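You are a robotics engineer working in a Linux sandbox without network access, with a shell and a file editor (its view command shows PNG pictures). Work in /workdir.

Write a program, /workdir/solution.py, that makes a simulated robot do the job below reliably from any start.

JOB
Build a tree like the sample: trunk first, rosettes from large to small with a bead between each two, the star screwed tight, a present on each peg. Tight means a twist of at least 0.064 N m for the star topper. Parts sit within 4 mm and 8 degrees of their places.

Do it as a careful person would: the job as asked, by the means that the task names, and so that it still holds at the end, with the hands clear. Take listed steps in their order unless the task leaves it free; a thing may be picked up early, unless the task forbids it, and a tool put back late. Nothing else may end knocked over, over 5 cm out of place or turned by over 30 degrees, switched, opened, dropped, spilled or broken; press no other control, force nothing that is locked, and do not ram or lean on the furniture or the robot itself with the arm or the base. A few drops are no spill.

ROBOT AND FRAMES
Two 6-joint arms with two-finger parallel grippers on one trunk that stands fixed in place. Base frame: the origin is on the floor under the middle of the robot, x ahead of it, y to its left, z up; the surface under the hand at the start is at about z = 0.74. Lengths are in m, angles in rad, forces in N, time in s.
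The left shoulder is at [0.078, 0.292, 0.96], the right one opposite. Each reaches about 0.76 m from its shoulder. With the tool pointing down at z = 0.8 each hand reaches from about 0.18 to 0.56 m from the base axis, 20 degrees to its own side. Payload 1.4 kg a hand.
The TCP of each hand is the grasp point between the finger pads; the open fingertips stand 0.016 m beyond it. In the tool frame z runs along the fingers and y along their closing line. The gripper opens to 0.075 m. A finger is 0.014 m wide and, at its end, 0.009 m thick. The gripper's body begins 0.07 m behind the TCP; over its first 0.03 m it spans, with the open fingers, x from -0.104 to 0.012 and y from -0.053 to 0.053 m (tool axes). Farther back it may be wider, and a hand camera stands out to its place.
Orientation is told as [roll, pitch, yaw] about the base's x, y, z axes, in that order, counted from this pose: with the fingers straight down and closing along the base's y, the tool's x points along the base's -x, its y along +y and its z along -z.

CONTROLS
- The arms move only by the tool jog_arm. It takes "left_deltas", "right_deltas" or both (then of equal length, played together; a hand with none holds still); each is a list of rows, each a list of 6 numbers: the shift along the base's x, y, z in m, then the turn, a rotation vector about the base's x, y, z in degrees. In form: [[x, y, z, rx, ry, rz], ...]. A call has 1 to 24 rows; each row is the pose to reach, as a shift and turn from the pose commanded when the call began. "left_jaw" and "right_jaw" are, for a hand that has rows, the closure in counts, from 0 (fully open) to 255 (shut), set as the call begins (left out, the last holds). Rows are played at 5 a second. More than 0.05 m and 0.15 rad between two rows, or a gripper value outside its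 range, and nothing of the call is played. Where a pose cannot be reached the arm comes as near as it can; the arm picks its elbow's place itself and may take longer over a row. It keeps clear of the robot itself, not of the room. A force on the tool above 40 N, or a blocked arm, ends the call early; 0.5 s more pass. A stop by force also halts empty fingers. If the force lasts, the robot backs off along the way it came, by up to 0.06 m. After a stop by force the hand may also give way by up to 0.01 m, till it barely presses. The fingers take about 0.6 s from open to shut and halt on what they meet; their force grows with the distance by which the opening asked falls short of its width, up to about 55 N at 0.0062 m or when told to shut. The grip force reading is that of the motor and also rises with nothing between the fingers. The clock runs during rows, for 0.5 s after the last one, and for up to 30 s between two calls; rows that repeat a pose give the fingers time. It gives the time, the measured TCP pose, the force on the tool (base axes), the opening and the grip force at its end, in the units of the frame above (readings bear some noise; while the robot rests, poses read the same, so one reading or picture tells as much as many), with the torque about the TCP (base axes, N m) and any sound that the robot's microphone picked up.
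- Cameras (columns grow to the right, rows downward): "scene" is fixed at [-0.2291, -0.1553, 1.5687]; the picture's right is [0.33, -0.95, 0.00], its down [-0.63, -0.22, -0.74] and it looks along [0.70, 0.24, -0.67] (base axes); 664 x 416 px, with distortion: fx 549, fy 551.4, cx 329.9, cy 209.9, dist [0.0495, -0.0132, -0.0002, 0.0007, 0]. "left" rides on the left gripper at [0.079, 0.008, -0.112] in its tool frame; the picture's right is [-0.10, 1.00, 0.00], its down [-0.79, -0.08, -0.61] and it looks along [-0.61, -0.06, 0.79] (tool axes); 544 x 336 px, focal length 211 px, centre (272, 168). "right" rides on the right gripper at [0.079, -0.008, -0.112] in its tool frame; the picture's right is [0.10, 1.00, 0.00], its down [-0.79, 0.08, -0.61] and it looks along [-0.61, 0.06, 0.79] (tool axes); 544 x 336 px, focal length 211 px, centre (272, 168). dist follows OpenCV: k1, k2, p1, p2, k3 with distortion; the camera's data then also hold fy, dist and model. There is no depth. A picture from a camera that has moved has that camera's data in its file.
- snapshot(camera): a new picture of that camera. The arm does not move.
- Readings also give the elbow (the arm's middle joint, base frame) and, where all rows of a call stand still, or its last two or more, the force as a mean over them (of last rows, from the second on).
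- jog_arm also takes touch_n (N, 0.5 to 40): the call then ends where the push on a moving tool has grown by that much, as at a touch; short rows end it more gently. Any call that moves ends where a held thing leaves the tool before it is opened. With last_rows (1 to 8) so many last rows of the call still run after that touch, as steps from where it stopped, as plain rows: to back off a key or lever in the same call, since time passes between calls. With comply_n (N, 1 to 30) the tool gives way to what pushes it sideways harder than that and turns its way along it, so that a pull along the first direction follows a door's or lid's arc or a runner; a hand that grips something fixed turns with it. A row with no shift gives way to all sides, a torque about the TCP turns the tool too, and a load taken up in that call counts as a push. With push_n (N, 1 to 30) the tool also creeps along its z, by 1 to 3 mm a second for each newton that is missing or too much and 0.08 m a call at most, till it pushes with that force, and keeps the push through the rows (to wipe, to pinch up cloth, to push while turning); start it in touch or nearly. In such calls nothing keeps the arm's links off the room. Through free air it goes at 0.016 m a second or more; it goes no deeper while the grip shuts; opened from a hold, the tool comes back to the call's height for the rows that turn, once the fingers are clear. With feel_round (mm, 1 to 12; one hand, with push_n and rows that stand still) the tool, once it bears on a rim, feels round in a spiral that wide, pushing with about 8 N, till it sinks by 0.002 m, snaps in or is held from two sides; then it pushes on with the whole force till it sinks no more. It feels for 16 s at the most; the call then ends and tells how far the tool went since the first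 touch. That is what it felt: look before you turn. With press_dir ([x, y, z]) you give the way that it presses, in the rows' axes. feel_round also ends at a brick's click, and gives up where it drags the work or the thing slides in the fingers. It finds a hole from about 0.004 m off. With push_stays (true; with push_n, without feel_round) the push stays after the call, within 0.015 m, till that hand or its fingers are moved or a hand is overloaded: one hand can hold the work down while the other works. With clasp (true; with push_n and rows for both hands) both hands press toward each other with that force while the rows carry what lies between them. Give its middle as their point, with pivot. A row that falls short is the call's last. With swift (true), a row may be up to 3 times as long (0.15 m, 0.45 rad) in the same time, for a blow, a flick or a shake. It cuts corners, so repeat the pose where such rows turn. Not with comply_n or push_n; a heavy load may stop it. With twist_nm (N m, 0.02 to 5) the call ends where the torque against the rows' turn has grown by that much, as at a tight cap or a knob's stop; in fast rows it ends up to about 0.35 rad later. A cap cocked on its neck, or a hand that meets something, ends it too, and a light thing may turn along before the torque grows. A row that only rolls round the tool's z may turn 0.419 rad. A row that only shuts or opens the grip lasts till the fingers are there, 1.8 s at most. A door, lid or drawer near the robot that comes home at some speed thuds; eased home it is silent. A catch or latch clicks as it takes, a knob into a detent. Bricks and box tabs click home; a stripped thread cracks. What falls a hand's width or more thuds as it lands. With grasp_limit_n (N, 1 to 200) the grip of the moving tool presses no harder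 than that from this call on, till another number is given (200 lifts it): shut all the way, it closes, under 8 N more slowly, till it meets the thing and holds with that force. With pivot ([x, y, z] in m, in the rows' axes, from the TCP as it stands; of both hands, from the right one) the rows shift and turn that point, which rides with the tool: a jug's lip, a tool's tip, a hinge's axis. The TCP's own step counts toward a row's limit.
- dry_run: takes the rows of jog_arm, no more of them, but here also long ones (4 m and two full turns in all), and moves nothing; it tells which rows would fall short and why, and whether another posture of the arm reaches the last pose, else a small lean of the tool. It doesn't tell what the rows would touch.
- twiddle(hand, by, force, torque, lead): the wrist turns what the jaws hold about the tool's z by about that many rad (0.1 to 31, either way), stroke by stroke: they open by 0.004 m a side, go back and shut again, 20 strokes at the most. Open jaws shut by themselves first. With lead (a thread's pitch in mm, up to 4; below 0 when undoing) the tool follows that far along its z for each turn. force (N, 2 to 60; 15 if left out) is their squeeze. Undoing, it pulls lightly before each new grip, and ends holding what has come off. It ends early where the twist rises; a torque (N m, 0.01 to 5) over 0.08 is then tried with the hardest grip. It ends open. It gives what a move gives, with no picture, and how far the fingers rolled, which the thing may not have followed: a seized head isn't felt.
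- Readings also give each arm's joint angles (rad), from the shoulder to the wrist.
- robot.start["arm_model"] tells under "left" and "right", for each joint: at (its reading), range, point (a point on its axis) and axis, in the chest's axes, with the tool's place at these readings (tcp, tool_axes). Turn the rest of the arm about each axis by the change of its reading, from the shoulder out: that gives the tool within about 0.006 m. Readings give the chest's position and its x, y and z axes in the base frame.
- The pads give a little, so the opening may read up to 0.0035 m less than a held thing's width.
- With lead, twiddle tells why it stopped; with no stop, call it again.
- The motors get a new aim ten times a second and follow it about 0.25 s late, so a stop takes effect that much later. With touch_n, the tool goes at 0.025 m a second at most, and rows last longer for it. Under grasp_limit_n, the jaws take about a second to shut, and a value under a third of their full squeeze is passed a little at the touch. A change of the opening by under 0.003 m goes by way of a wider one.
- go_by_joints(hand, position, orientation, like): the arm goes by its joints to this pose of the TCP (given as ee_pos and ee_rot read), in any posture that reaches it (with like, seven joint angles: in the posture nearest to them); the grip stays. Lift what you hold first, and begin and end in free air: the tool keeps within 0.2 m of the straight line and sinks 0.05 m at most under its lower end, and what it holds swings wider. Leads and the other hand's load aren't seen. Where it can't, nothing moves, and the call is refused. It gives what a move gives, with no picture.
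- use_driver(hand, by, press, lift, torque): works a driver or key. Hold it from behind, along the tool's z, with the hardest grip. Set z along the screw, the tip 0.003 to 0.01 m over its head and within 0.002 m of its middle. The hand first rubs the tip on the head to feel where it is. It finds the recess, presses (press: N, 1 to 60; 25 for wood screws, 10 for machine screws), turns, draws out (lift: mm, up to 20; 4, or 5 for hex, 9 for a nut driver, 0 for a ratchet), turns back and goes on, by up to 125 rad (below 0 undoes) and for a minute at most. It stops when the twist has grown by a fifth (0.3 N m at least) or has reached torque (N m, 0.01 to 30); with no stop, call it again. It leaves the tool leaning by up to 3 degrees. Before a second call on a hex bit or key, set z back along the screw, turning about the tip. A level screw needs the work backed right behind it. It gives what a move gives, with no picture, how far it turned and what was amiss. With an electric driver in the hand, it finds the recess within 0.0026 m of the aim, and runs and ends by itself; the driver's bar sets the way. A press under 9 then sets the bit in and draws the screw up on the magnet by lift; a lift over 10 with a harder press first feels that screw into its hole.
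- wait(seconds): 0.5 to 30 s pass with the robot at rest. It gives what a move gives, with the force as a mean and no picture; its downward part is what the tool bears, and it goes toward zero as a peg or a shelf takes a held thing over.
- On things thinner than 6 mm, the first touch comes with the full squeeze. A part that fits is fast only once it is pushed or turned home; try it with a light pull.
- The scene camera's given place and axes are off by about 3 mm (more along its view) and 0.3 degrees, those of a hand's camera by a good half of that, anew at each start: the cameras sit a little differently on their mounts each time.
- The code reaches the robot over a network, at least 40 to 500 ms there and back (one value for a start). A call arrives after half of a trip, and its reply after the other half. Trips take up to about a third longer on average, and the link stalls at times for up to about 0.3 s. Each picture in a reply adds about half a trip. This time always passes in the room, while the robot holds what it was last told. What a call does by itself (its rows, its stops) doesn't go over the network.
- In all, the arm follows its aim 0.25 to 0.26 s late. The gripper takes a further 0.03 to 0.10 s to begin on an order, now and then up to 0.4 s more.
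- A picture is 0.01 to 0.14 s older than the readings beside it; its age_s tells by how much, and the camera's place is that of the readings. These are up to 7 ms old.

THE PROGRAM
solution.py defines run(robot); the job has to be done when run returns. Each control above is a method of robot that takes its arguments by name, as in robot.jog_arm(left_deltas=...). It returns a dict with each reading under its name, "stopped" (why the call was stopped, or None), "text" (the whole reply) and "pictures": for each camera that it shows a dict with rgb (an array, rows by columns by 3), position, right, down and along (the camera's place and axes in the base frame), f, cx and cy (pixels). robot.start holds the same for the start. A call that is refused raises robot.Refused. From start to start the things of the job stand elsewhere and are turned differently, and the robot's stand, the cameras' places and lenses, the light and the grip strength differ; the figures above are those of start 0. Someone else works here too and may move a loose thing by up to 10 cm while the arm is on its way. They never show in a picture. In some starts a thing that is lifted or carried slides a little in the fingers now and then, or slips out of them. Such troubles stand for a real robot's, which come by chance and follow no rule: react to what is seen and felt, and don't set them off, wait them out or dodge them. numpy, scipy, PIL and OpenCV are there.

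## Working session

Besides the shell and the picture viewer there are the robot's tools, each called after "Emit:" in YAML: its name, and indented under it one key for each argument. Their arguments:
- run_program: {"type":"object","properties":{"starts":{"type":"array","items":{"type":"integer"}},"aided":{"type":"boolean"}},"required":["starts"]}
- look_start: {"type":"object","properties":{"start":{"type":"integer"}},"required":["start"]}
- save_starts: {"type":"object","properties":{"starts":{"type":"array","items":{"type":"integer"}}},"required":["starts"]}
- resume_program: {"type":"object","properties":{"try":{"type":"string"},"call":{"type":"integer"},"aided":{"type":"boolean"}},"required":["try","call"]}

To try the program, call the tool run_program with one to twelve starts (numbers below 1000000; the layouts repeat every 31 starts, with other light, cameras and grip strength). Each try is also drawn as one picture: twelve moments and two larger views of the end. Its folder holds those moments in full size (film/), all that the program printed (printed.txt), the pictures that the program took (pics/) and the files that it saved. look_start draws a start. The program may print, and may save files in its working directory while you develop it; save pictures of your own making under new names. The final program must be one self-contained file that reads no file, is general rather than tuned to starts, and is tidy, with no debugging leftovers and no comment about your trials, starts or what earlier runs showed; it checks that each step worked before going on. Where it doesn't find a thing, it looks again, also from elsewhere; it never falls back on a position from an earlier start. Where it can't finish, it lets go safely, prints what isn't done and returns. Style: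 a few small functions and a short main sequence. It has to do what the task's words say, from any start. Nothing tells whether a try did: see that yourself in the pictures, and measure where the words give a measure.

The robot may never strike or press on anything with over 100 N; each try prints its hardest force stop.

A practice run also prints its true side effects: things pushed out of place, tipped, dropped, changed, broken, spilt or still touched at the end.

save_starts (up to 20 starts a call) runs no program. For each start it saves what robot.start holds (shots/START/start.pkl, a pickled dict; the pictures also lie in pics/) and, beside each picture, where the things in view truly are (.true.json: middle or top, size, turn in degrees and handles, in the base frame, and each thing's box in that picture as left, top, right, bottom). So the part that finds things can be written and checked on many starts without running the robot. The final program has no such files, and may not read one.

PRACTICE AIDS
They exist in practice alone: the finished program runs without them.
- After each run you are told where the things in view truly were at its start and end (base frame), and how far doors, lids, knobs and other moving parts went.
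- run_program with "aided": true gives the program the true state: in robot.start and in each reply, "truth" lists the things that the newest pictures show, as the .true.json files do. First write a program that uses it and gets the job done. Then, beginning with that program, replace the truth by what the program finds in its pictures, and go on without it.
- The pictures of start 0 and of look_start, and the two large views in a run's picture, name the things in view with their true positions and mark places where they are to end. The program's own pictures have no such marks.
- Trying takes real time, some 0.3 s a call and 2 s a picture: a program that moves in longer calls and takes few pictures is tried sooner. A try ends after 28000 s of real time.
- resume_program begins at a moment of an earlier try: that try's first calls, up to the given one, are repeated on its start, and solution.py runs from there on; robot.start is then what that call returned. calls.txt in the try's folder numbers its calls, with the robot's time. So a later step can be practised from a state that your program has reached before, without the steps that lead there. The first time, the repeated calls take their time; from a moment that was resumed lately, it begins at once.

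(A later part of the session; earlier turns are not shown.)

```bash
cd /workdir && ls dev src runs | head -100 && wc -l src/*.py && cat dev/mk.sh
```

```text
dev:
a.png
a8.py
a9.py
an.py
base.py
c1.py
c10.py
c2.py
c3.py
c4.py
c5.py
c6.py
c7.py
c8.py
c9.py
cal.pkl
debug.py
e1.py
e2.py
e3.py
e4.py
e5.py
e6.py
e7.py
f1.py
f2.py
k0.py
k1.py
kin.py
l1.py
l2.py
lay.py
lib.py
m.png
mk.sh
mont.py
ov.py
p1.py
s1.py
show.py
t1.py
v1.py
zoom.py

runs:
003_start0
004_start0
005_start0
006_start0
007_start3
007_start5
007_start7
007_start8
008_start1
008_start2
009_start0
009_start3
009_start8
010_start0
010_start3
010_start8
011_start0
011_start3
011_start8
012_start0
012_start3
012_start8
013_start0
013_start8

src:
p1_geom.py
p2_pic.py
p3_map.py
p4_rig.py
p5_job.py
  221 src/p1_geom.py
  234 src/p2_pic.py
  243 src/p3_map.py
  154 src/p4_rig.py
  442 src/p5_job.py
 1294 total
#!/bin/bash
# dev/mk.sh [extra files]: builds solution.py with the debug wrapper; "dev/mk.sh final" builds the clean one
cd /workdir
if [ "$1" = final ]; then cat src/p*.py > solution.py; else cat src/p*.py "$@" dev/debug.py > solution.py; fi
python -m py_compile solution.py && wc -l solution.py
```

```bash
cd /workdir && cat src/p1_geom.py src/p2_pic.py
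```

```text
"""Builds the paper tree: trunk, rosettes and beads on the rod, the star on top, presents on the pegs."""
import functools
import itertools
from dataclasses import dataclass

import cv2
import numpy as np
from scipy.optimize import least_squares
from scipy.spatial.transform import Rotation

# The work, in metres. Heights of the stand count from the floor, those of parts from their foot.
TABLE, DECK, SHOULDER_OF_ROD, ROD_TOP = 0.740, 0.760, 0.9825, 0.9955
PEG_OFFSET, PEG_HEIGHT, STAR_MIDDLE = 0.088, 0.010, 0.043
ROSETTE_RADII, PAPER_RIM, PAPER_TOP = (0.070, 0.061, 0.052, 0.043, 0.034, 0.026), 0.006, 0.010
RADII = {"trunk": 0.015, "bead": 0.011, "rosette": 0.0105, "present": 0.014, "star": 0.025}
HEIGHTS = {"trunk": 0.028, "bead": 0.016, "rosette": 0.019, "present": 0.030, "star": 0.069}
GRIP_HEIGHTS = {"trunk": 0.009, "bead": 0.003, "rosette": 0.012, "present": 0.009, "star": 0.035}
PATCH_HEIGHTS = {"trunk": 0.014, "bead": 0.008, "rosette": 0.014, "present": 0.021, "star": 0.035}
PATCH_AREAS = {"trunk": 10e-4, "bead": 3.7e-4, "rosette": 3.8e-4, "present": 4.5e-4, "star": 13e-4}
TREE = [("trunk", RADII["trunk"]),
        *[part for radius in ROSETTE_RADII for part in (("rosette", radius), ("bead", RADII["bead"]))][:-1],
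        ("star", RADII["star"])]

# The robot. Points on the hand are given in the tool's axes.
SIDES = ("left", "right")
OTHER = {"left": "right", "right": "left"}
OUTWARD = {"left": 1, "right": -1}
UP = np.array([0.0, 0.0, 1.0])
TOOL_DOWN = np.diag([-1.0, 1.0, -1.0])
UPPER_ARM, FOREARM, FOREARM_BEND, WRIST_DROP = 0.264, 0.2522, 0.2402, 0.0740
WRIST = np.array([-0.044, 0.0, -0.166])
PAD_CORNER = np.array([0.0042, 0.0, 0.016])
CAMERA = np.array([0.079, 0.0, -0.112])
FULL_OPENING, GRIP_FORCE, GRIP_DEPTH, HOVER = 0.075, 15, 0.002, 0.013


def unit(v):
    return v / np.linalg.norm(v, axis=-1, keepdims=True)


def cross(a, b):
    return np.array([a[1] * b[2] - a[2] * b[1], a[2] * b[0] - a[0] * b[2], a[0] * b[1] - a[1] * b[0]])


def turn(vector):
    return cv2.Rodrigues(np.asarray(vector, float))[0]


def turn_vector(matrix):
    return Rotation.from_matrix(matrix).as_rotvec()


def heading(degrees):
    return np.array([np.cos(np.radians(degrees)), np.sin(np.radians(degrees)), 0.0])


def bearing(v):
    return np.degrees(np.arctan2(v[1], v[0]))


def wrap(angle, period=360.0):
    return (angle + period / 2) % period - period / 2


def at_height(point, z):
    return np.array([point[0], point[1], z])


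@dataclass
class Pose:
    p: np.ndarray
    R: np.ndarray

    @staticmethod
    def aimed(point, yaw, tilt, local=np.zeros(3)):
        """Fingers heading `yaw` and raised by `tilt` from straight down, with tool point `local` at `point`."""
        R = turn(UP * np.radians(yaw)) @ turn([0, -np.radians(tilt), 0]) @ TOOL_DOWN
        return Pose(point - R @ local, R)

    @staticmethod
    def upright(foot, yaw=0.0):
        return Pose(np.array(foot, float), turn(UP * np.radians(yaw)))

    @property
    def yaw(self):
        return bearing(self.R[:, 1]) - 90

    @property
    def tilt(self):
        return np.degrees(np.arctan2(-self.R[2, 0], -self.R[2, 2]))

    def world(self, local):
        return local @ self.R.T + self.p

    def local(self, world):
        return (world - self.p) @ self.R

    def shifted(self, shift):
        return Pose(self.p + shift, self.R)

    def turned(self, vector, pivot):
        R = turn(vector)
        return Pose(pivot + R @ (self.p - pivot), R @ self.R)

    def carrying(self, other):
        return Pose(self.world(other.p), self.R @ other.R)

    def seen_from(self, other):
        return Pose(other.local(self.p), other.R.T @ self.R)

    def steps_to(self, goal, shift=0.045, angle=0.13):
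        w = turn_vector(goal.R @ self.R.T)
        n = int(max(1, np.ceil(np.linalg.norm(goal.p - self.p) / shift), np.ceil(np.linalg.norm(w) / angle)))
        return [Pose(self.p + (goal.p - self.p) * k / n, turn(w * k / n) @ self.R) for k in range(1, n + 1)]


def arm_base(side):
    return np.array([0.06, 0.3 * OUTWARD[side], 0.96])


def radial(side, point):
    """The heading from an arm's first joint to a point."""
    return bearing(point - arm_base(side))


def posture(side, pose):
    """Points and axes of the six joints for a tool pose, and the room (m) left to the nearest limit."""
    base, wrist, along = arm_base(side), pose.world(WRIST), pose.R[:, 2]
    out = unit(at_height(wrist - base, 0))
    across = cross(UP, out)
    ahead = unit(cross(along, across))
    shoulder, bend = base + 0.02 * out, wrist + WRIST_DROP * cross(ahead, across)
    span = bend - shoulder
    length = np.linalg.norm(span)
    opening = np.arccos(np.clip((UPPER_ARM ** 2 + length ** 2 - FOREARM ** 2) / (2 * UPPER_ARM * length), -1, 1))
    rise = np.arctan2(span[2], span @ out) + opening
    elbow = shoulder + UPPER_ARM * (np.cos(rise) * out + np.sin(rise) * UP)
    slope = np.arctan2((bend - elbow)[2], (bend - elbow) @ out) - FOREARM_BEND
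    pitch = slope - np.arctan2(ahead[2], ahead @ out) + np.pi / 2
    roll = np.arctan2(-pose.R[:, 1] @ ahead, -pose.R[:, 0] @ ahead)
    angles = min(1.536 - abs(pitch), 1.536 - abs(np.arcsin(along @ across)), 2.059 - abs(roll), 3.0 - rise)
    room = min(UPPER_ARM + FOREARM - length, length - 0.10, 0.15 * angles, (wrist - base) @ out - 0.08)
    points = np.array([base, shoulder, elbow, bend, wrist, wrist])
    return points, np.array([UP, across, across, across, ahead, along]), room


def hand_spheres(opening):
    """Spheres (x, y, z, radius) in the tool's axes: first twelve for the fingers, then body and camera."""
    finger = [(-.001, .002, .011, .005), (-.004, .005, -.004, .009), (-.008, .012, -.030, .016),
              (-.002, .020, -.056, .017), (-.035, .012, -.055, .018), (-.070, .012, -.072, .016)]
    fingers = [(x, s * (y + opening / 2), z, r) for x, y, z, r in finger for s in (-1, 1)]
    body = [(x, y, -.084, .017) for x in (-.092, -.069, -.046, -.023, -.001) for y in (-.041, -.014, .014, .041)]
    motor = [(-.044, 0, z, .034) for z in (-.12, -.15, -.18)]
    camera = [(.084, 0, -.119, .021), (.050, 0, -.130, .012), (.020, 0, -.140, .012)]
    return np.array(fingers + body + motor + camera)


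def arm_spheres(joints, axes, pose, opening):
    local = hand_spheres(opening)
    links = np.vstack([np.linspace(joints[2], joints[3], 7), joints[4] + 0.055 * axes[4]])
    return np.vstack([np.c_[pose.world(local[:, :3]), local[:, 3]], np.c_[links, np.full(len(links), 0.04)]])


def gaps_to_columns(spheres, columns):
    """For each sphere, the gap to the nearest upright cylinder (x, y, radius, top)."""
    sideways = np.linalg.norm(spheres[:, None, :2] - columns[:, :2], axis=2) - columns[:, 2]
    above = spheres[:, 2:3] - columns[:, 3]
    return np.hypot(np.maximum(sideways, 0), np.maximum(above, 0)).min(1) - spheres[:, 3]


@dataclass
class Space:
    """What one arm has to keep clear of, and what its hand is like meanwhile."""
    side: str
    columns: np.ndarray
    opening: float
    load: np.ndarray = None
    other_arm: np.ndarray = None

    def gap(self, pose):
        """The least gap round the arm at a pose; far below zero where it can't get there."""
        joints, axes, room = posture(self.side, pose)
        if room < 0.003:
            return room - 0.1
        spheres = arm_spheres(joints, axes, pose, self.opening)
        least = (spheres[12:, 2] - spheres[12:, 3]).min() - TABLE
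        if self.load is not None:
            spheres = np.vstack([spheres, np.c_[pose.world(self.load[:, :3]), self.load[:, 3]]])
        if self.other_arm is not None:
            apart = np.linalg.norm(spheres[:, None, :3] - self.other_arm[:, :3], axis=2)
            least = min(least, (apart - spheres[:, 3:] - self.other_arm[:, 3]).min() - 0.03)
        return min(least, gaps_to_columns(spheres, self.columns).min())

    def route(self, start, goal):
        """The shortest way by at most two via poses that widens its margin as it leaves its ends."""
        base, sign = arm_base(self.side), OUTWARD[self.side]
        vias = [end.shifted(UP * up - heading(end.yaw) * back) for end in (start, goal)
                for up, back in ((.05, 0), (.12, 0), (.02, .06), (.07, .06), (.03, .12), (.14, .10))]
        vias += [Pose.aimed(at_height(base + radius * heading(sign * yaw), z), sign * yaw, np.clip(goal.tilt, 25, 50))
                 for yaw in range(-60, 31, 15) for radius in (.31, .38, .46) for z in (.88, .97, 1.07)]
        nodes = [start, goal, *vias]
        ends = [(end.p, max(self.gap(end), 0)) for end in (start, goal)]
        lengths = np.array([[np.linalg.norm(a.p - b.p) + 0.15 * np.linalg.norm(a.R - b.R) for b in nodes] for a in nodes])

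        @functools.cache
        def slack(a, b):
            least = 1.0
            for pose in nodes[a].steps_to(nodes[b], 0.02, 0.1)[:-1 if b == 1 else None]:
                wanted = min(0.035, *(gap + 0.2 * np.linalg.norm(pose.p - p) for p, gap in ends))
                least = min(least, (self.gap(pose) + 0.002) / (wanted + 0.002))
                if least < 0.3:
                    break
            return least

        inner = [k for k in range(2, len(nodes)) if self.gap(nodes[k]) > 0.01]
        ways = [(0, *via, 1) for count in range(3) for via in itertools.permutations(inner, count)]
        ways.sort(key=lambda way: lengths[way[:-1], way[1:]].sum() + 0.05 * len(way))
        for enough, way in itertools.product((0.85, 0.55, 0.3), ways):
            if all(slack(*leg) >= enough for leg in (way[:2], way[-2:], way[1:3]) if len(leg) == 2):
                return [nodes[k] for k in way[1:]]
        return None


# Hue range (degrees) and least saturation of each material, in log ratios of red, green and blue.
COLOURS = {"red": (-15, 22, 0.40), "brown": (22, 50, 0.17), "wood": (48, 76, 0.17),
           "gold": (62, 92, 0.40), "brass": (52, 92, 0.22), "green": (112, 178, 0.22)}


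class Picture:
    """One camera picture with white-balanced colour classes and the camera's pose."""

    def __init__(self, name, data, tool=None, opening=0.0):
        self.name, self.tool, self.read_tool, self.opening = name, tool, tool, opening
        rgb = data["rgb"].astype(np.float32)
        axes = np.column_stack([data["right"], data["down"], data["along"]])
        self.read = self.pose = Pose(np.array(data["position"]), Rotation.from_matrix(axes).as_matrix())
        self.f = np.array([data["f"], data.get("fy", data["f"])])
        self.centre = np.array([data["cx"], data["cy"]]) - 0.5
        self.dist = np.array(data.get("dist", np.zeros(5)), float)
        logs = np.log(rgb + 6)
        ratios = logs[..., :2] - logs[..., 1:]
        plain = (rgb.min(2) > 70) & (rgb.max(2) < 250)
        ratios -= np.median(ratios[plain], axis=0)
        self.saturation = np.hypot(ratios[..., 0], ratios[..., 1])
        self.hue = np.degrees(np.arctan2(ratios[..., 1], ratios[..., 0]))
        self.light = rgb.mean(2) / np.median(rgb[plain])
        self.linear = (rgb / 255) ** 2.2
        self.shares = {"dark": np.clip((0.55 - self.light) * 5 + 0.5, 0, 1) * (self.saturation < 0.2)}

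    def colour(self, *names):
        """How much each pixel looks like one of these materials, from 0 to 1."""
        for name in set(names) - set(self.shares):
            low, high, least = COLOURS[name]
            self.shares[name] = (np.clip(np.minimum(self.hue - low, high - self.hue) / 8 + 0.5, 0, 1)
                                 * np.clip((self.saturation / least - 1) * 1.5 + 0.5, 0, 1) * (self.light > 0.05))
        return np.minimum(sum(self.shares[name] for name in names), 1).astype(np.float32)

    def project(self, points, pose=None):
        local = (pose or self.pose).local(points)
        flat = local[..., :2] / np.maximum(local[..., 2:], 1e-3)
        r2 = (flat ** 2).sum(-1, keepdims=True)
        return flat * (1 + self.dist[0] * r2 + self.dist[1] * r2 ** 2) * self.f + self.centre

    def rays(self, pixels):
        flat = (np.asarray(pixels, float) - self.centre) / self.f
        r2 = (flat ** 2).sum(-1, keepdims=True)
        flat = flat / (1 + self.dist[0] * r2 + self.dist[1] * r2 ** 2)
        return unit(np.concatenate([flat, np.ones_like(r2)], axis=-1)) @ self.pose.R.T

    def on_plane(self, pixels, z):
        rays = self.rays(pixels)
        return self.pose.p + rays * (z - self.pose.p[2]) / np.minimum(rays[..., 2:], -1e-3)

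    def scale(self, point):
        """Pixels per metre at a point."""
        return self.f[0] / max(self.pose.local(point)[2], 1e-3)

    def shows(self, points, margin=3):
        pixels = self.project(points)
        return ((pixels > margin) & (pixels < np.array(self.light.shape[::-1]) - 1 - margin)).all(-1)


def sample(image, pixels):
    pixels = np.asarray(pixels, np.float32)
    flat = pixels.reshape(-1, pixels.shape[-2], 2)
    values = cv2.remap(image.astype(np.float32), flat[..., 0], flat[..., 1], cv2.INTER_LINEAR)
    return values.reshape(pixels.shape[:-1] + image.shape[2:])


@dataclass
class Shape:
    """A union of convex pieces with its colours; `shown` is the range of heights where its outline can be trusted."""
    colours: tuple
    pieces: list
    shown: tuple = (-1.0, 1.0)


def lathe(*profile):
    angles = np.linspace(0, 2 * np.pi, 40, endpoint=False)
    return np.array([(r * np.cos(a), r * np.sin(a), z) for r, z in profile for a in angles])


def star_arm(degrees):
    corners = [(0, 0), (0.0143, degrees - 36), (0.026, degrees), (0.0143, degrees + 36)]
    return np.array([(r * np.sin(np.radians(a)), y, STAR_MIDDLE + r * np.cos(np.radians(a)))
                     for r, a in corners for y in (-0.005, 0.005)])


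def fingertip(sign):
    corners = [(.0042, 0, 0), (.0042, .002, 0), (-.0058, 0, 0), (-.0058, .002, 0),
               (.0057, 0, -.02), (.0057, .006, -.02), (-.0258, 0, -.02), (-.0258, .006, -.02)]
    return Shape(("dark",), [np.array(corners) * [1, sign, 1]], (-0.014, 1))


SHAPES = {
    "trunk": Shape(("brown",), [lathe((.0148, 0), (.0148, .028))]),
    "bead": Shape(("red",), [lathe((.0078, 0), (.0096, .002), (.0107, .005), (.0108, .008),
                                   (.0107, .011), (.0096, .014), (.0078, .016))]),
    "rosette": Shape(("gold",), [lathe((.0103, .009), (.0103, .019))], (.011, 1)),
    "present": Shape(("red", "brown", "gold"), [lathe((.014, 0), (.014, .024))]),
    "star": Shape(("brass",), [lathe((.0118, 0), (.0118, .0083), (.0056, .0168)), lathe((.0056, .01), (.0056, .03)),
                               *map(star_arm, range(0, 360, 72))]),
    "star's foot": Shape(("brass",), [lathe((.0118, 0), (.0118, .0083), (.0056, .0168))], (-1, .015)),
    "peg": Shape(("wood",), [lathe((.004, -PEG_HEIGHT), (.004, 0))]),
}


def bare_rod(bare_from):
    """The rod down from its tip, as far as no part covers it."""
    shoulder, end = SHOULDER_OF_ROD - ROD_TOP, max(bare_from - ROD_TOP, -0.11)
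    wood = [lathe((.004, end), (.004, shoulder))] if end < shoulder - 0.005 else []
    return Shape(("wood", "brass"), wood + [lathe((.0028, shoulder), (.0028, 0))], (end + 0.004, 1))


def outline(picture, shape, pose, spacing=1.5):
    """Points on the silhouette in the shape's own axes, and their outward normals in the picture."""
    rims = []
    for piece in shape.pieces:
        hull = cv2.convexHull(picture.project(pose.world(piece)).astype(np.float32), returnPoints=False)[:, 0]
        rim = piece[np.r_[hull, hull[0]]]
        rims.append((rim, picture.project(pose.world(rim)).astype(np.float32)))
    points, normals = [], []
    for rim, pixels in rims:
        edges = np.diff(pixels, axis=0)
        run = np.r_[0, np.cumsum(np.linalg.norm(edges, axis=1))]
        marks = np.arange(spacing / 2, run[-1], max(spacing, run[-1] / 400))
        here = np.column_stack([np.interp(marks, run, column) for column in rim.T])
        keep = (here[:, 2] > shape.shown[0]) & (here[:, 2] < shape.shown[1]) & picture.shows(pose.world(here))
        for other in (other for _, other in rims if other is not pixels):
            keep &= np.array([cv2.pointPolygonTest(other, pixel, True) < -0.3
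                              for pixel in picture.project(pose.world(here)).tolist()], bool)
        points.append(here[keep])
        normals.append(unit(edges[np.searchsorted(run, marks[keep]) - 1, ::-1] * [1, -1]))
    return np.vstack(points), np.vstack(normals)


def find_edges(picture, member, pixels, normals, reach):
    """Along each normal: how far off the material's edge lies, to a fraction of a pixel, and how clear it is."""
    steps = np.arange(-reach - 2, reach + 2.01, 0.5)
    values = sample(member, pixels[:, None] + steps[:, None] * normals[:, None])
    windows = np.lib.stride_tricks.sliding_window_view(values, 9, axis=1)
    contrast = windows[..., :4].mean(2) - windows[..., 5:].mean(2)
    best = np.argmax(contrast - 0.02 * np.abs(steps[4:-4]), axis=1)
    offset, clear = steps[4:-4][best], contrast[np.arange(len(best)), best]
    for _ in range(2):
        line = pixels[:, None] + (offset[:, None] + np.linspace(-2, 2, 17))[..., None] * normals[:, None]
        colours = sample(picture.linear, line)
        jump = colours[:, 0] - colours[:, -1]
        inside = ((colours - colours[:, -1:]) * jump[:, None]).sum(2) / ((jump ** 2).sum(1, keepdims=True) + 1e-6)
        offset = offset + np.clip(4 * np.clip(inside, 0, 1).mean(1) - 2, -1, 1)
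    strength = np.linalg.norm(colours[:, 0] ** 0.45 - colours[:, -1] ** 0.45, axis=1)
    return offset, np.clip(clear, 0, 1) * np.clip(strength / 0.12, 0, 1), line[:, -1]


@dataclass
class Fit:
    pose: Pose
    support: float


def fit_shape(picture, shape, pose, rise=0.02, depth=0.0, lean=0.0, reach=3.0, behind=None):
    """Fits the outline by shifting it across the view; `rise`, `depth` and `lean` are the spreads it is allowed.

    Its support is the share of the outline borne out, leaving aside what the colour `behind` covers."""
    member = picture.colour(*shape.colours)
    view = unit(pose.p - picture.pose.p)
    side = unit(cross(view, pose.R[:, 2]))
    moves = np.array([side, cross(side, view), view])
    spread = np.array([0.02, rise, depth + 1e-7, lean + 1e-7])

    def moved(state):
        return Pose(pose.p + state[:3] @ moves, turn(view * state[3]) @ pose.R)

    state, support = np.zeros(4), 0.0
    for search in (reach, 2.0, 1.5):
        points, normals = outline(picture, shape, moved(state))
        if len(points) < 6:
            return Fit(pose, 0.0)
        pixels = picture.project(moved(state).world(points))
        miss, clear, beyond = find_edges(picture, member, pixels, normals, search)
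        shown = sample(picture.colour(behind), beyond) < 0.4 if behind else np.ones(len(points))
        slopes = np.column_stack([((picture.project(moved(state + nudge).world(points)) - pixels) * normals).sum(1)
                                  for nudge in np.eye(4) * 1e-4]) / 1e-4
        step = np.zeros(4)
        for width in (search, 1.0, 0.5, 0.5):
            weights = shown * clear ** 2 / (1 + ((miss - slopes @ step) / width) ** 2) ** 2 / 0.4 ** 2
            step = np.linalg.solve(slopes.T * weights @ slopes + np.diag(spread ** -2.0),
                                   slopes.T @ (weights * miss) - state / spread ** 2)
        state = state + step
        borne_out = (clear > 0.35) & (np.abs(miss - slopes @ step) < 0.9)
        support = np.sum(borne_out * shown) / max(shown.sum(), 0.3 * len(points))
    return Fit(moved(state), support)


def search_shape(picture, shape, pose, radius, rise=None, behind=None):
    """The place across the view, within a radius, where the picture holds most of a blob of this shape."""
    pieces = [picture.project(pose.world(piece)) for piece in shape.pieces]
    reach = int(radius * picture.scale(pose.p)) + 1
    low = np.floor(np.vstack(pieces).min(0)).astype(int) - 4
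    size = np.ceil(np.vstack(pieces).max(0)).astype(int) + 4 - low
    if size.max() > 600 or reach > 300:
        return Fit(pose, 0.0)
    body = np.zeros(size[::-1], np.uint8)
    for pixels in pieces:
        cv2.fillConvexPoly(body, cv2.convexHull(np.round((pixels - low) * 8).astype(np.int32)), 1, shift=3)

    def match(image, pattern):
        window = cv2.warpAffine(image, np.float32(np.c_[np.eye(2), reach - low]), tuple(size + 2 * reach))
        return cv2.matchTemplate(window, pattern.astype(np.float32), cv2.TM_CCORR).ravel() / body.sum()

    scores = match(picture.colour(*shape.colours), 1.6 * body - 0.6 * cv2.dilate(body, np.ones((7, 7), np.uint8)))
    if behind:
        scores += match(picture.colour(behind), 0.5 * body)
    shifts = np.stack(np.meshgrid(*[np.arange(-reach, reach + 1)] * 2), axis=-1).reshape(-1, 2)
    up = unit(picture.project(pose.p + UP * 0.001) - picture.project(pose.p))
    far = ((shifts @ [up[1], -up[0]]) ** 2 + (shifts @ up * radius / (rise or radius)) ** 2) / reach ** 2
    best = np.argmax(scores - 0.1 * far)
    ray = picture.rays(picture.project(pose.p) + shifts[best])
    return Fit(Pose(picture.pose.p + ray * np.linalg.norm(pose.p - picture.pose.p), pose.R), scores[best])


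def locate(picture, shape, pose, radius, rise=None, behind=None, **freedom):
    start = search_shape(picture, shape, pose, radius, rise, behind).pose
    return fit_shape(picture, shape, start, rise or radius, behind=behind, **freedom)


def triangulate(pictures, points, level):
    """The point where the cameras' rays through these points meet, at about the given height."""
    rows, values = [UP / 0.003], [level / 0.003]
    for picture, point in zip(pictures, points):
        view = unit(point - picture.pose.p)
        side = unit(cross(view, UP))
        rows += [side / 0.0008, cross(side, view) / 0.0005]
        values += [row @ point for row in rows[-2:]]
    return np.linalg.lstsq(np.array(rows), np.array(values), rcond=None)[0]
```

```bash
cd /workdir && cat src/p3_map.py src/p4_rig.py
```

```text
class Calibration:
    """How a hand and a camera truly lie: six joint offsets, a shift of the arm, and the camera's seat."""
    SPREAD = np.r_[np.radians([.5, .6, .6, 2.2, 2.2, 2.2]), [.004] * 3, .0015, .0015, .003, np.radians([.25] * 3)]

    def __init__(self, name):
        self.name, self.values, self.shift = name, np.zeros(15), np.zeros(3)

    def set(self, values, pictures):
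        self.values, self.shift = values, np.zeros(3)
        if self.name in SIDES:
            rest = Pose.aimed(arm_base(self.name) + [0.24, 0, 0], 0, 0)
            self.shift = values[6:9] + rest.p - self.true(rest).p
        for picture in pictures:
            if picture.name == self.name:
                self.correct(picture)

    def true(self, read):
        points, axes, _ = posture(self.name, read)
        for point, axis, offset in zip(points[::-1], axes[::-1], self.values[5::-1]):
            read = read.turned(axis * offset, point)
        return read.shifted(self.shift)

    def reading(self, true):
        read = true
        for _ in range(3):
            read = read.carrying(true.seen_from(self.true(read)))
        return read

    def correct(self, picture):
        picture.pose = picture.read.carrying(Pose(self.values[9:12], turn(self.values[12:])))
        if self.name in SIDES:
            picture.tool = self.true(picture.read_tool)
            picture.pose = picture.tool.carrying(picture.pose.seen_from(picture.read_tool))
        return picture


@dataclass(eq=False)
class Thing:
    kind: str
    pose: Pose
    radius: float

    @property
    def height(self):
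        return HEIGHTS[self.kind]

    @property
    def middle(self):
        return self.pose.world(UP * self.height / 2)


@dataclass(eq=False)
class Sighting:
    """Where a picture shows the middle of a part's coloured patch."""
    picture: Picture
    kind: str
    pixel: np.ndarray

    @property
    def foot(self):
        return at_height(self.picture.on_plane(self.pixel, TABLE + PATCH_HEIGHTS[self.kind]), TABLE)


def blobs(picture, colour):
    """Middle, pixel count and surrounding pixels of each patch of a colour."""
    mask = cv2.morphologyEx((picture.colour(colour) > 0.5).astype(np.uint8), cv2.MORPH_CLOSE, np.ones((2, 2)),
                            anchor=(0, 0))
    count, labels, stats, middles = cv2.connectedComponentsWithStats(mask)
    for label in np.flatnonzero(stats[:, 4] >= 10)[1:]:
        patch = (labels == label).astype(np.uint8)
        yield middles[label], stats[label, 4], cv2.dilate(patch, np.ones((7, 7))) > patch


def spot_parts(picture):
    """Patches of colour that may be loose parts, told apart by their size and what lies round them."""
    found = []
    for colour in ("brown", "red", "gold", "brass"):
        for pixel, area, rim in blobs(picture, colour):
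            red, green, gold = (picture.colour(name)[rim].mean() for name in ("red", "green", "gold"))
            kind = {"brown": "trunk" if gold + red < 0.15 else None, "red": "bead" if gold < 0.06 else None,
                    "gold": "present" if red > 0.1 else "rosette" if green > 0.35 else None,
                    "brass": "star" if red < 0.1 and green < 0.5 else None}[colour]
            if kind:
                sighting = Sighting(picture, kind, pixel)
                size = area / picture.scale(sighting.foot) ** 2 / PATCH_AREAS[kind]
                if 0.4 < size < 2.5 and np.all(np.abs(sighting.foot[:2] - [0.52, 0]) < [0.38, 0.7]):
                    found.append(sighting)
    return found


def group_sightings(sightings, gate):
    """Sightings of one kind that meet on the table, one for each picture, the best attested first."""
    groups, feet = [], {sighting: sighting.foot for sighting in sightings}

    def company(leader):
        near = {s: np.linalg.norm(foot - feet[leader]) for s, foot in feet.items() if s.kind == leader.kind}
        return list({s.picture: s for s in sorted(near, key=near.get, reverse=True) if near[s] < gate}.values())

    while feet:
        groups.append(max(map(company, feet), key=len))
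        for sighting in groups[-1]:
            del feet[sighting]
    return groups


def middle_of(group):
    weights = [(s.picture.scale(s.foot) * s.picture.rays(s.pixel)[2]) ** 2 for s in group]
    return np.average([s.foot for s in group], axis=0, weights=weights)


def sharpened(sightings):
    """The sightings whose outline bears them out, set to a fraction of a pixel."""
    kept = []
    for s in sightings:
        fit = fit_shape(s.picture, SHAPES[s.kind], Pose.upright(s.foot))
        if s.kind == "star":
            kept.append(s)
        elif fit.support > 0.55:
            kept.append(Sighting(s.picture, s.kind, s.picture.project(fit.pose.world(UP * PATCH_HEIGHTS[s.kind]))))
    return kept


def guess_wrist_offsets(calibration, sightings, settled):
    """Tries wrist offsets on a grid for the best agreement of one hand's sightings with each other and the rest."""
    own = [s for s in sightings if s.picture.name == calibration.name]
    others = [s for s in sightings if s.picture.name in settled]
    pairs = np.array([[a.kind == b.kind and a.picture is not b.picture for b in own + others] for a in own])
    fixed = [s.foot for s in others]

    def agreement(degrees):
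        calibration.set(np.r_[0, 0, 0, np.radians(degrees), np.zeros(9)], {s.picture for s in own})
        feet = np.array([s.foot for s in own] + fixed)
        gaps = ((feet[:len(own), None] - feet) ** 2).sum(2)
        return (np.exp(-gaps / (2 * 0.012 ** 2)) * pairs).sum() - 0.05 * np.square(degrees).sum()

    if own:
        agreement(max(itertools.product(np.arange(-6.8, 6.9, 1.7), repeat=3), key=agreement))


def spot_fingertips(picture):
    """Each fingertip's place in the tool's axes, and the pixel where it shows."""
    for sign in (-1, 1):
        tip = np.array([0, sign * picture.opening / 2, PAD_CORNER[2]])
        fit = fit_shape(picture, fingertip(sign), Pose(picture.tool.world(tip), picture.tool.R), reach=7.0)
        if fit.support > 0.75:
            yield picture, tip, picture.project(fit.pose.p)


def adjust(calibrations, pictures, groups, tips, noise):
    """Fits the calibrations and the parts' places to all sightings at once."""
    groups = [group for group in groups if len(group) > 1 and group[0].kind != "star"]
    heights = [TABLE + PATCH_HEIGHTS[group[0].kind] for group in groups]
    seen = {picture: [(k, s.pixel) for k, group in enumerate(groups) for s in group if s.picture is picture]
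            for picture in pictures}
    spread = np.tile(Calibration.SPREAD, len(calibrations))

    def misses(x):
        for calibration, values in zip(calibrations.values(), (x[:len(spread)] * spread).reshape(-1, 15)):
            if (calibration.values != values).any():
                calibration.set(values, pictures)
        points = np.column_stack([x[len(spread):].reshape(-1, 2) / 1000, heights])
        pixels = [picture.project(points[k]) - pixel for picture in pictures for k, pixel in seen[picture]]
        pixels += [picture.project(picture.tool.world(tip)) - pixel for picture, tip, pixel in tips]
        errors = np.ravel(pixels) / noise
        return np.r_[x[:len(spread)], np.sign(errors) * np.sqrt(4 * np.log1p(errors ** 2 / 4))]

    start = np.r_[np.concatenate([c.values for c in calibrations.values()]) / spread,
                  np.ravel([middle_of(group)[:2] * 1000 for group in groups])]
    misses(least_squares(misses, start, max_nfev=12, ftol=1e-3).x)


def rosette_radius(pictures, foot):
    """The size whose paper best covers the green round a hub."""
    radii, reaches = np.arange(0.014, 0.085, 0.001), []
    for picture, angle in itertools.product(pictures, range(0, 360, 15)):
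        spoke = foot + UP * 0.005 + np.outer(radii, heading(angle))
        if abs(heading(angle) @ unit(foot - picture.pose.p)) < 0.6 and picture.shows(spoke[[0, 10]]).all():
            green = sample(picture.colour("green"), picture.project(spoke))
            end = np.argmax(np.cumsum(green - 0.5) - 0.3 * np.cumsum(np.cumsum(green < 0.2) > 8))
            if green[:end + 1].mean() > 0.6 and picture.shows(spoke[min(end + 4, len(radii) - 1)]):
                reaches.append(radii[end] + PAPER_RIM)
    return np.median(reaches or [0.0])


def star_pose(pictures, foot, yaws=range(0, 180, 10), radius=0.012):
    """The star's place and the direction of its plate, from its silhouettes."""
    pictures = [picture for picture in pictures if picture.shows(foot + UP * STAR_MIDDLE, 10)]

    def fits(yaw):
        return [search_shape(picture, SHAPES["star"], Pose.upright(foot, yaw), radius) for picture in pictures]

    def score(yaw):
        return sum(fit.support * picture.scale(foot) for fit, picture in zip(fits(yaw), pictures))

    yaw = max(max(yaws, key=score) + np.arange(-6, 7, 3), key=score)
    group = [Sighting(picture, "star", picture.project(fit.pose.world(UP * PATCH_HEIGHTS["star"])))
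             for fit, picture in zip(fits(yaw), pictures) if fit.support > 0.55]
    return Pose.upright(middle_of(group), yaw) if group else None


def find_parts(pictures, sightings):
    """The loose parts that at least two pictures agree on."""
    things = []
    for group in group_sightings(sightings, 0.018):
        kind, foot = group[0].kind, middle_of(group)
        if len(group) < 2 or any(np.linalg.norm(foot - thing.pose.p) < 0.02 for thing in things):
            continue
        pose = star_pose(pictures, foot) if kind == "star" else Pose.upright(foot)
        radius = rosette_radius(pictures, foot) if kind == "rosette" else RADII[kind]
        if pose and radius:
            things.append(Thing(kind, pose, radius))
    return things


def evidence(pictures, colour, points):
    return sum(sample(picture.colour(colour), picture.project(points)).mean(-1) for picture in pictures)


def find_upright(pictures, colour, low, high, step, heights):
    """Where, between two corners, an upright line shows most of a colour; and how much."""
    grid = np.stack(np.meshgrid(*(np.arange(a, b, step) for a, b in zip(low, high)), 0), axis=-1).reshape(-1, 3)
    scores = np.concatenate([evidence(pictures, colour, part[:, None] + np.outer(np.linspace(*heights, 12), UP))
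                             for part in np.array_split(grid, len(grid) // 20000 + 1)])
    top = (scores >= 0.9 * scores.max()) & (np.linalg.norm(grid - grid[scores.argmax()], axis=1) < 8 * step)
    return grid[top].mean(0), scores.max()


def find_stand(pictures, bare_from):
    """The stand's pose at the rod's tip, from the rod above `bare_from` and the two pegs."""
    near, _ = find_upright(pictures, "wood", (0.3, -0.3), (0.75, 0.3), 0.003, (bare_from, SHOULDER_OF_ROD))
    rod, score = find_upright(pictures, "wood", near[:2] - 0.006, near[:2] + 0.006, 0.0005, (bare_from, SHOULDER_OF_ROD))
    yaws = np.arange(0, 180, 0.5)
    marks = evidence(pictures, "wood", np.array([
        [at_height(rod + sign * PEG_OFFSET * heading(yaw), DECK + share * PEG_HEIGHT)
         for sign in (-1, 1) for share in (0.3, 0.7)] for yaw in yaws]))
    return Pose.upright(at_height(rod, ROD_TOP), yaws[marks.argmax()]) if score > 1.2 and marks.max() > 0.7 else None


def find_sample(pictures, stand):
    """The foot of the sample tree, which stands behind the work."""
    return find_upright(pictures, "green", stand.p[:2] + [0.22, -0.4], stand.p[:2] + [0.55, 0.4], 0.006, (0.8, 0.92))[0]


class Trouble(Exception):
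    """A step did not work; the message says what was seen or felt."""


class Hands:
    """The robot, moved in true poses. It tracks where each arm was told to be."""

    def __init__(self, robot):
        self.robot, self.state = robot, robot.start
        self.calibrations = {name: Calibration(name) for name in (*SIDES, "scene")}
        self.told = {side: self.read(side) for side in SIDES}

    def read(self, side):
        angles = self.state[side + "_ee_rot"]
        return Pose(np.array(self.state[side + "_ee_pos"]), Rotation.from_euler("xyz", angles).as_matrix() @ TOOL_DOWN)

    def pose(self, side):
        return self.calibrations[side].true(self.read(side))

    def aim(self, side):
        return self.calibrations[side].true(self.told[side])

    def opening(self, side):
        return self.state[side + "_gripper_width"]

    def spheres(self, side):
        pose = self.pose(side)
        return arm_spheres(*posture(side, pose)[:2], pose, self.opening(side))

    def snap(self, name):
        data = self.robot.snapshot(camera=name)["pictures"][name]
        hand = (self.read(name), self.opening(name)) if name in SIDES else ()
        return self.calibrations[name].correct(Picture(name, data, *hand))

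    def play(self, side, poses, step=0.04, angle=0.13, opening=None, **options):
        """Moves through the poses; returns why the arm stopped short of the last, if it did."""
        rows = [self.told[side]]
        for pose in poses:
            rows += rows[-1].steps_to(self.calibrations[side].reading(pose), step, angle)
        if opening is not None:
            options[side + "_jaw"] = int(np.clip(round(255 * (1 - opening / FULL_OPENING)), 0, 255))
        for first in range(1, len(rows), 24):
            told, batch = self.told[side], rows[first:first + 24]
            deltas = [np.r_[row.p - told.p, np.degrees(turn_vector(row.R @ told.R.T))].tolist() for row in batch]
            self.state = self.robot.jog_arm(**{side + "_deltas": deltas}, **options)
            stop = self.state["stopped"] or next((key for key in self.state if "out of reach" in key), None)
            self.told[side] = self.read(side) if stop else batch[-1]
            if stop:
                return stop
        return None

    def move(self, side, *poses, **options):
        stop = self.play(side, poses, **options)
        if stop:
            raise Trouble(f"the {side} arm stopped: {stop}")

    def trust_reading(self, side, share=1.0):
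        """Takes a share of the arm's lag in free air as lasting, so that the next move makes up for it."""
        told, read = self.told[side], self.read(side)
        self.told[side] = Pose(told.p + share * (read.p - told.p), turn(share * turn_vector(read.R @ told.R.T)) @ told.R)

    def settle(self, side, goal, tolerance, point=PAD_CORNER):
        """Nudges the arm till a point of the tool lies within (sideways, vertical) limits of its goal."""
        for _ in range(5):
            miss = self.pose(side).world(point) - goal.world(point)
            if np.linalg.norm(miss[:2]) < tolerance[0] and abs(miss[2]) < tolerance[1]:
                break
            self.told[side] = self.told[side].shifted(miss * [0.9, 0.9, 0.7])
            self.move(side, goal)

    def set_fingers(self, side, opening, force=None):
        options = {"grasp_limit_n": force} if force else {}
        self.play(side, [self.aim(side)] * (5 if force else 2), opening=opening, **options)
        return self.opening(side)


class Bench:
    """What is known of the work: the stand, the sample, the loose parts and those in place."""

    def __init__(self):
        self.stand = self.sample = self.table = None
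        self.loose, self.tree, self.presents = [], [], {}

    @property
    def stack_top(self):
        return DECK + sum(part.height for part in self.tree)

    def peg(self, side):
        """The pose of the top of the peg on one arm's side."""
        tops = [self.stand.world(np.array([sign * PEG_OFFSET, 0, DECK + PEG_HEIGHT - ROD_TOP])) for sign in (-1, 1)]
        return Pose.upright(max(tops, key=lambda top: top[1] * OUTWARD[side]))

    def shift_stand(self, stand):
        for part in [*self.tree, *self.presents.values()]:
            part.pose = stand.carrying(part.pose.seen_from(self.stand))
        self.stand = stand

    def whole_tree(self):
        feet = DECK + np.cumsum([0] + [HEIGHTS[kind] for kind, _ in TREE])
        return [Thing(kind, Pose.upright(at_height(self.stand.p, z)), radius) for (kind, radius), z in zip(TREE, feet)]

    def columns(self, things):
        """The robot's body, the room and the given things as upright cylinders (x, y, radius, top)."""
        columns = [(-99.84, 0, 100, 0.875), *((*arm_base(side)[:2], 0.07, 1.04) for side in SIDES)]
        if self.stand:
            deck = [(x, 0, .061) for x in (-.048, 0, .048)] + [(x, y, .025) for x in (-.083, .083) for y in (-.035, .035)]
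            columns += [(*self.stand.world(np.array([x, y, 0]))[:2], radius, DECK) for x, y, radius in deck]
            columns += [(*self.stand.p[:2], 0.004, ROD_TOP), (*self.sample[:2], 0.11, 0.8), (*self.sample[:2], 0.06, 1.06)]
            columns += [(0.5, sign * (100 + max(0.52, (sign * self.table[:, 1]).max() + 0.08)), 100, 2) for sign in (-1, 1)]
        for thing in things:
            top = thing.middle[2] + thing.height / 2
            if thing.kind == "rosette":
                columns.append((*thing.middle[:2], thing.radius, top - thing.height + PAPER_TOP))
            columns.append((*thing.middle[:2], RADII[thing.kind], top))
        return np.array(columns)

    def things(self, without=None):
        return [thing for thing in [*self.loose, *self.tree, *self.presents.values()] if thing is not without]

    def may_be_loose(self, sighting):
        """False for what shows of the sample, of the parts in place, or of other work."""
        foot, ray = sighting.foot, sighting.picture.rays(sighting.pixel)
        hidden = any(np.linalg.norm(cross(part.middle - sighting.picture.pose.p, ray)) < part.height * 0.8
                     for part in [*self.tree, *self.presents.values()])
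        return (not hidden and np.linalg.norm((foot - self.sample)[:2]) > 0.135 and foot[0] < self.sample[0]
                and abs(foot[1] - self.stand.p[1]) < 0.58)

    def sightings(self, pictures):
        return sharpened([s for picture in pictures for s in spot_parts(picture) if self.may_be_loose(s)])

    def calibrate(self, calibrations, pictures):
        """Learns the arms' and cameras' errors from the first pictures; False if they don't show the stand."""
        sightings = [s for picture in pictures for s in spot_parts(picture)]
        guess_wrist_offsets(calibrations["left"], sightings, ["scene"])
        guess_wrist_offsets(calibrations["right"], sightings, ["scene", "left"])
        tips = [tip for picture in pictures if picture.name in SIDES for tip in spot_fingertips(picture)]
        adjust(calibrations, pictures, group_sightings(sightings, 0.025), tips, noise=1.5)
        for noise in (0.8, 0.3):
            self.stand = find_stand(pictures, DECK + 0.01)
            if not self.stand:
                return False
            self.sample = find_sample(pictures, self.stand)
            adjust(calibrations, pictures, group_sightings(self.sightings(pictures), 0.02), tips, noise)
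        return True

    def update(self, pictures):
        stand = find_stand(pictures, self.stack_top + 0.005) if self.stack_top < SHOULDER_OF_ROD - 0.03 else None
        if stand:
            self.shift_stand(stand)
        self.loose = find_parts(pictures, self.sightings(pictures))
        if self.table is None:
            self.table = np.array([self.stand.p[:2], *(thing.pose.p[:2] for thing in self.loose)])
```

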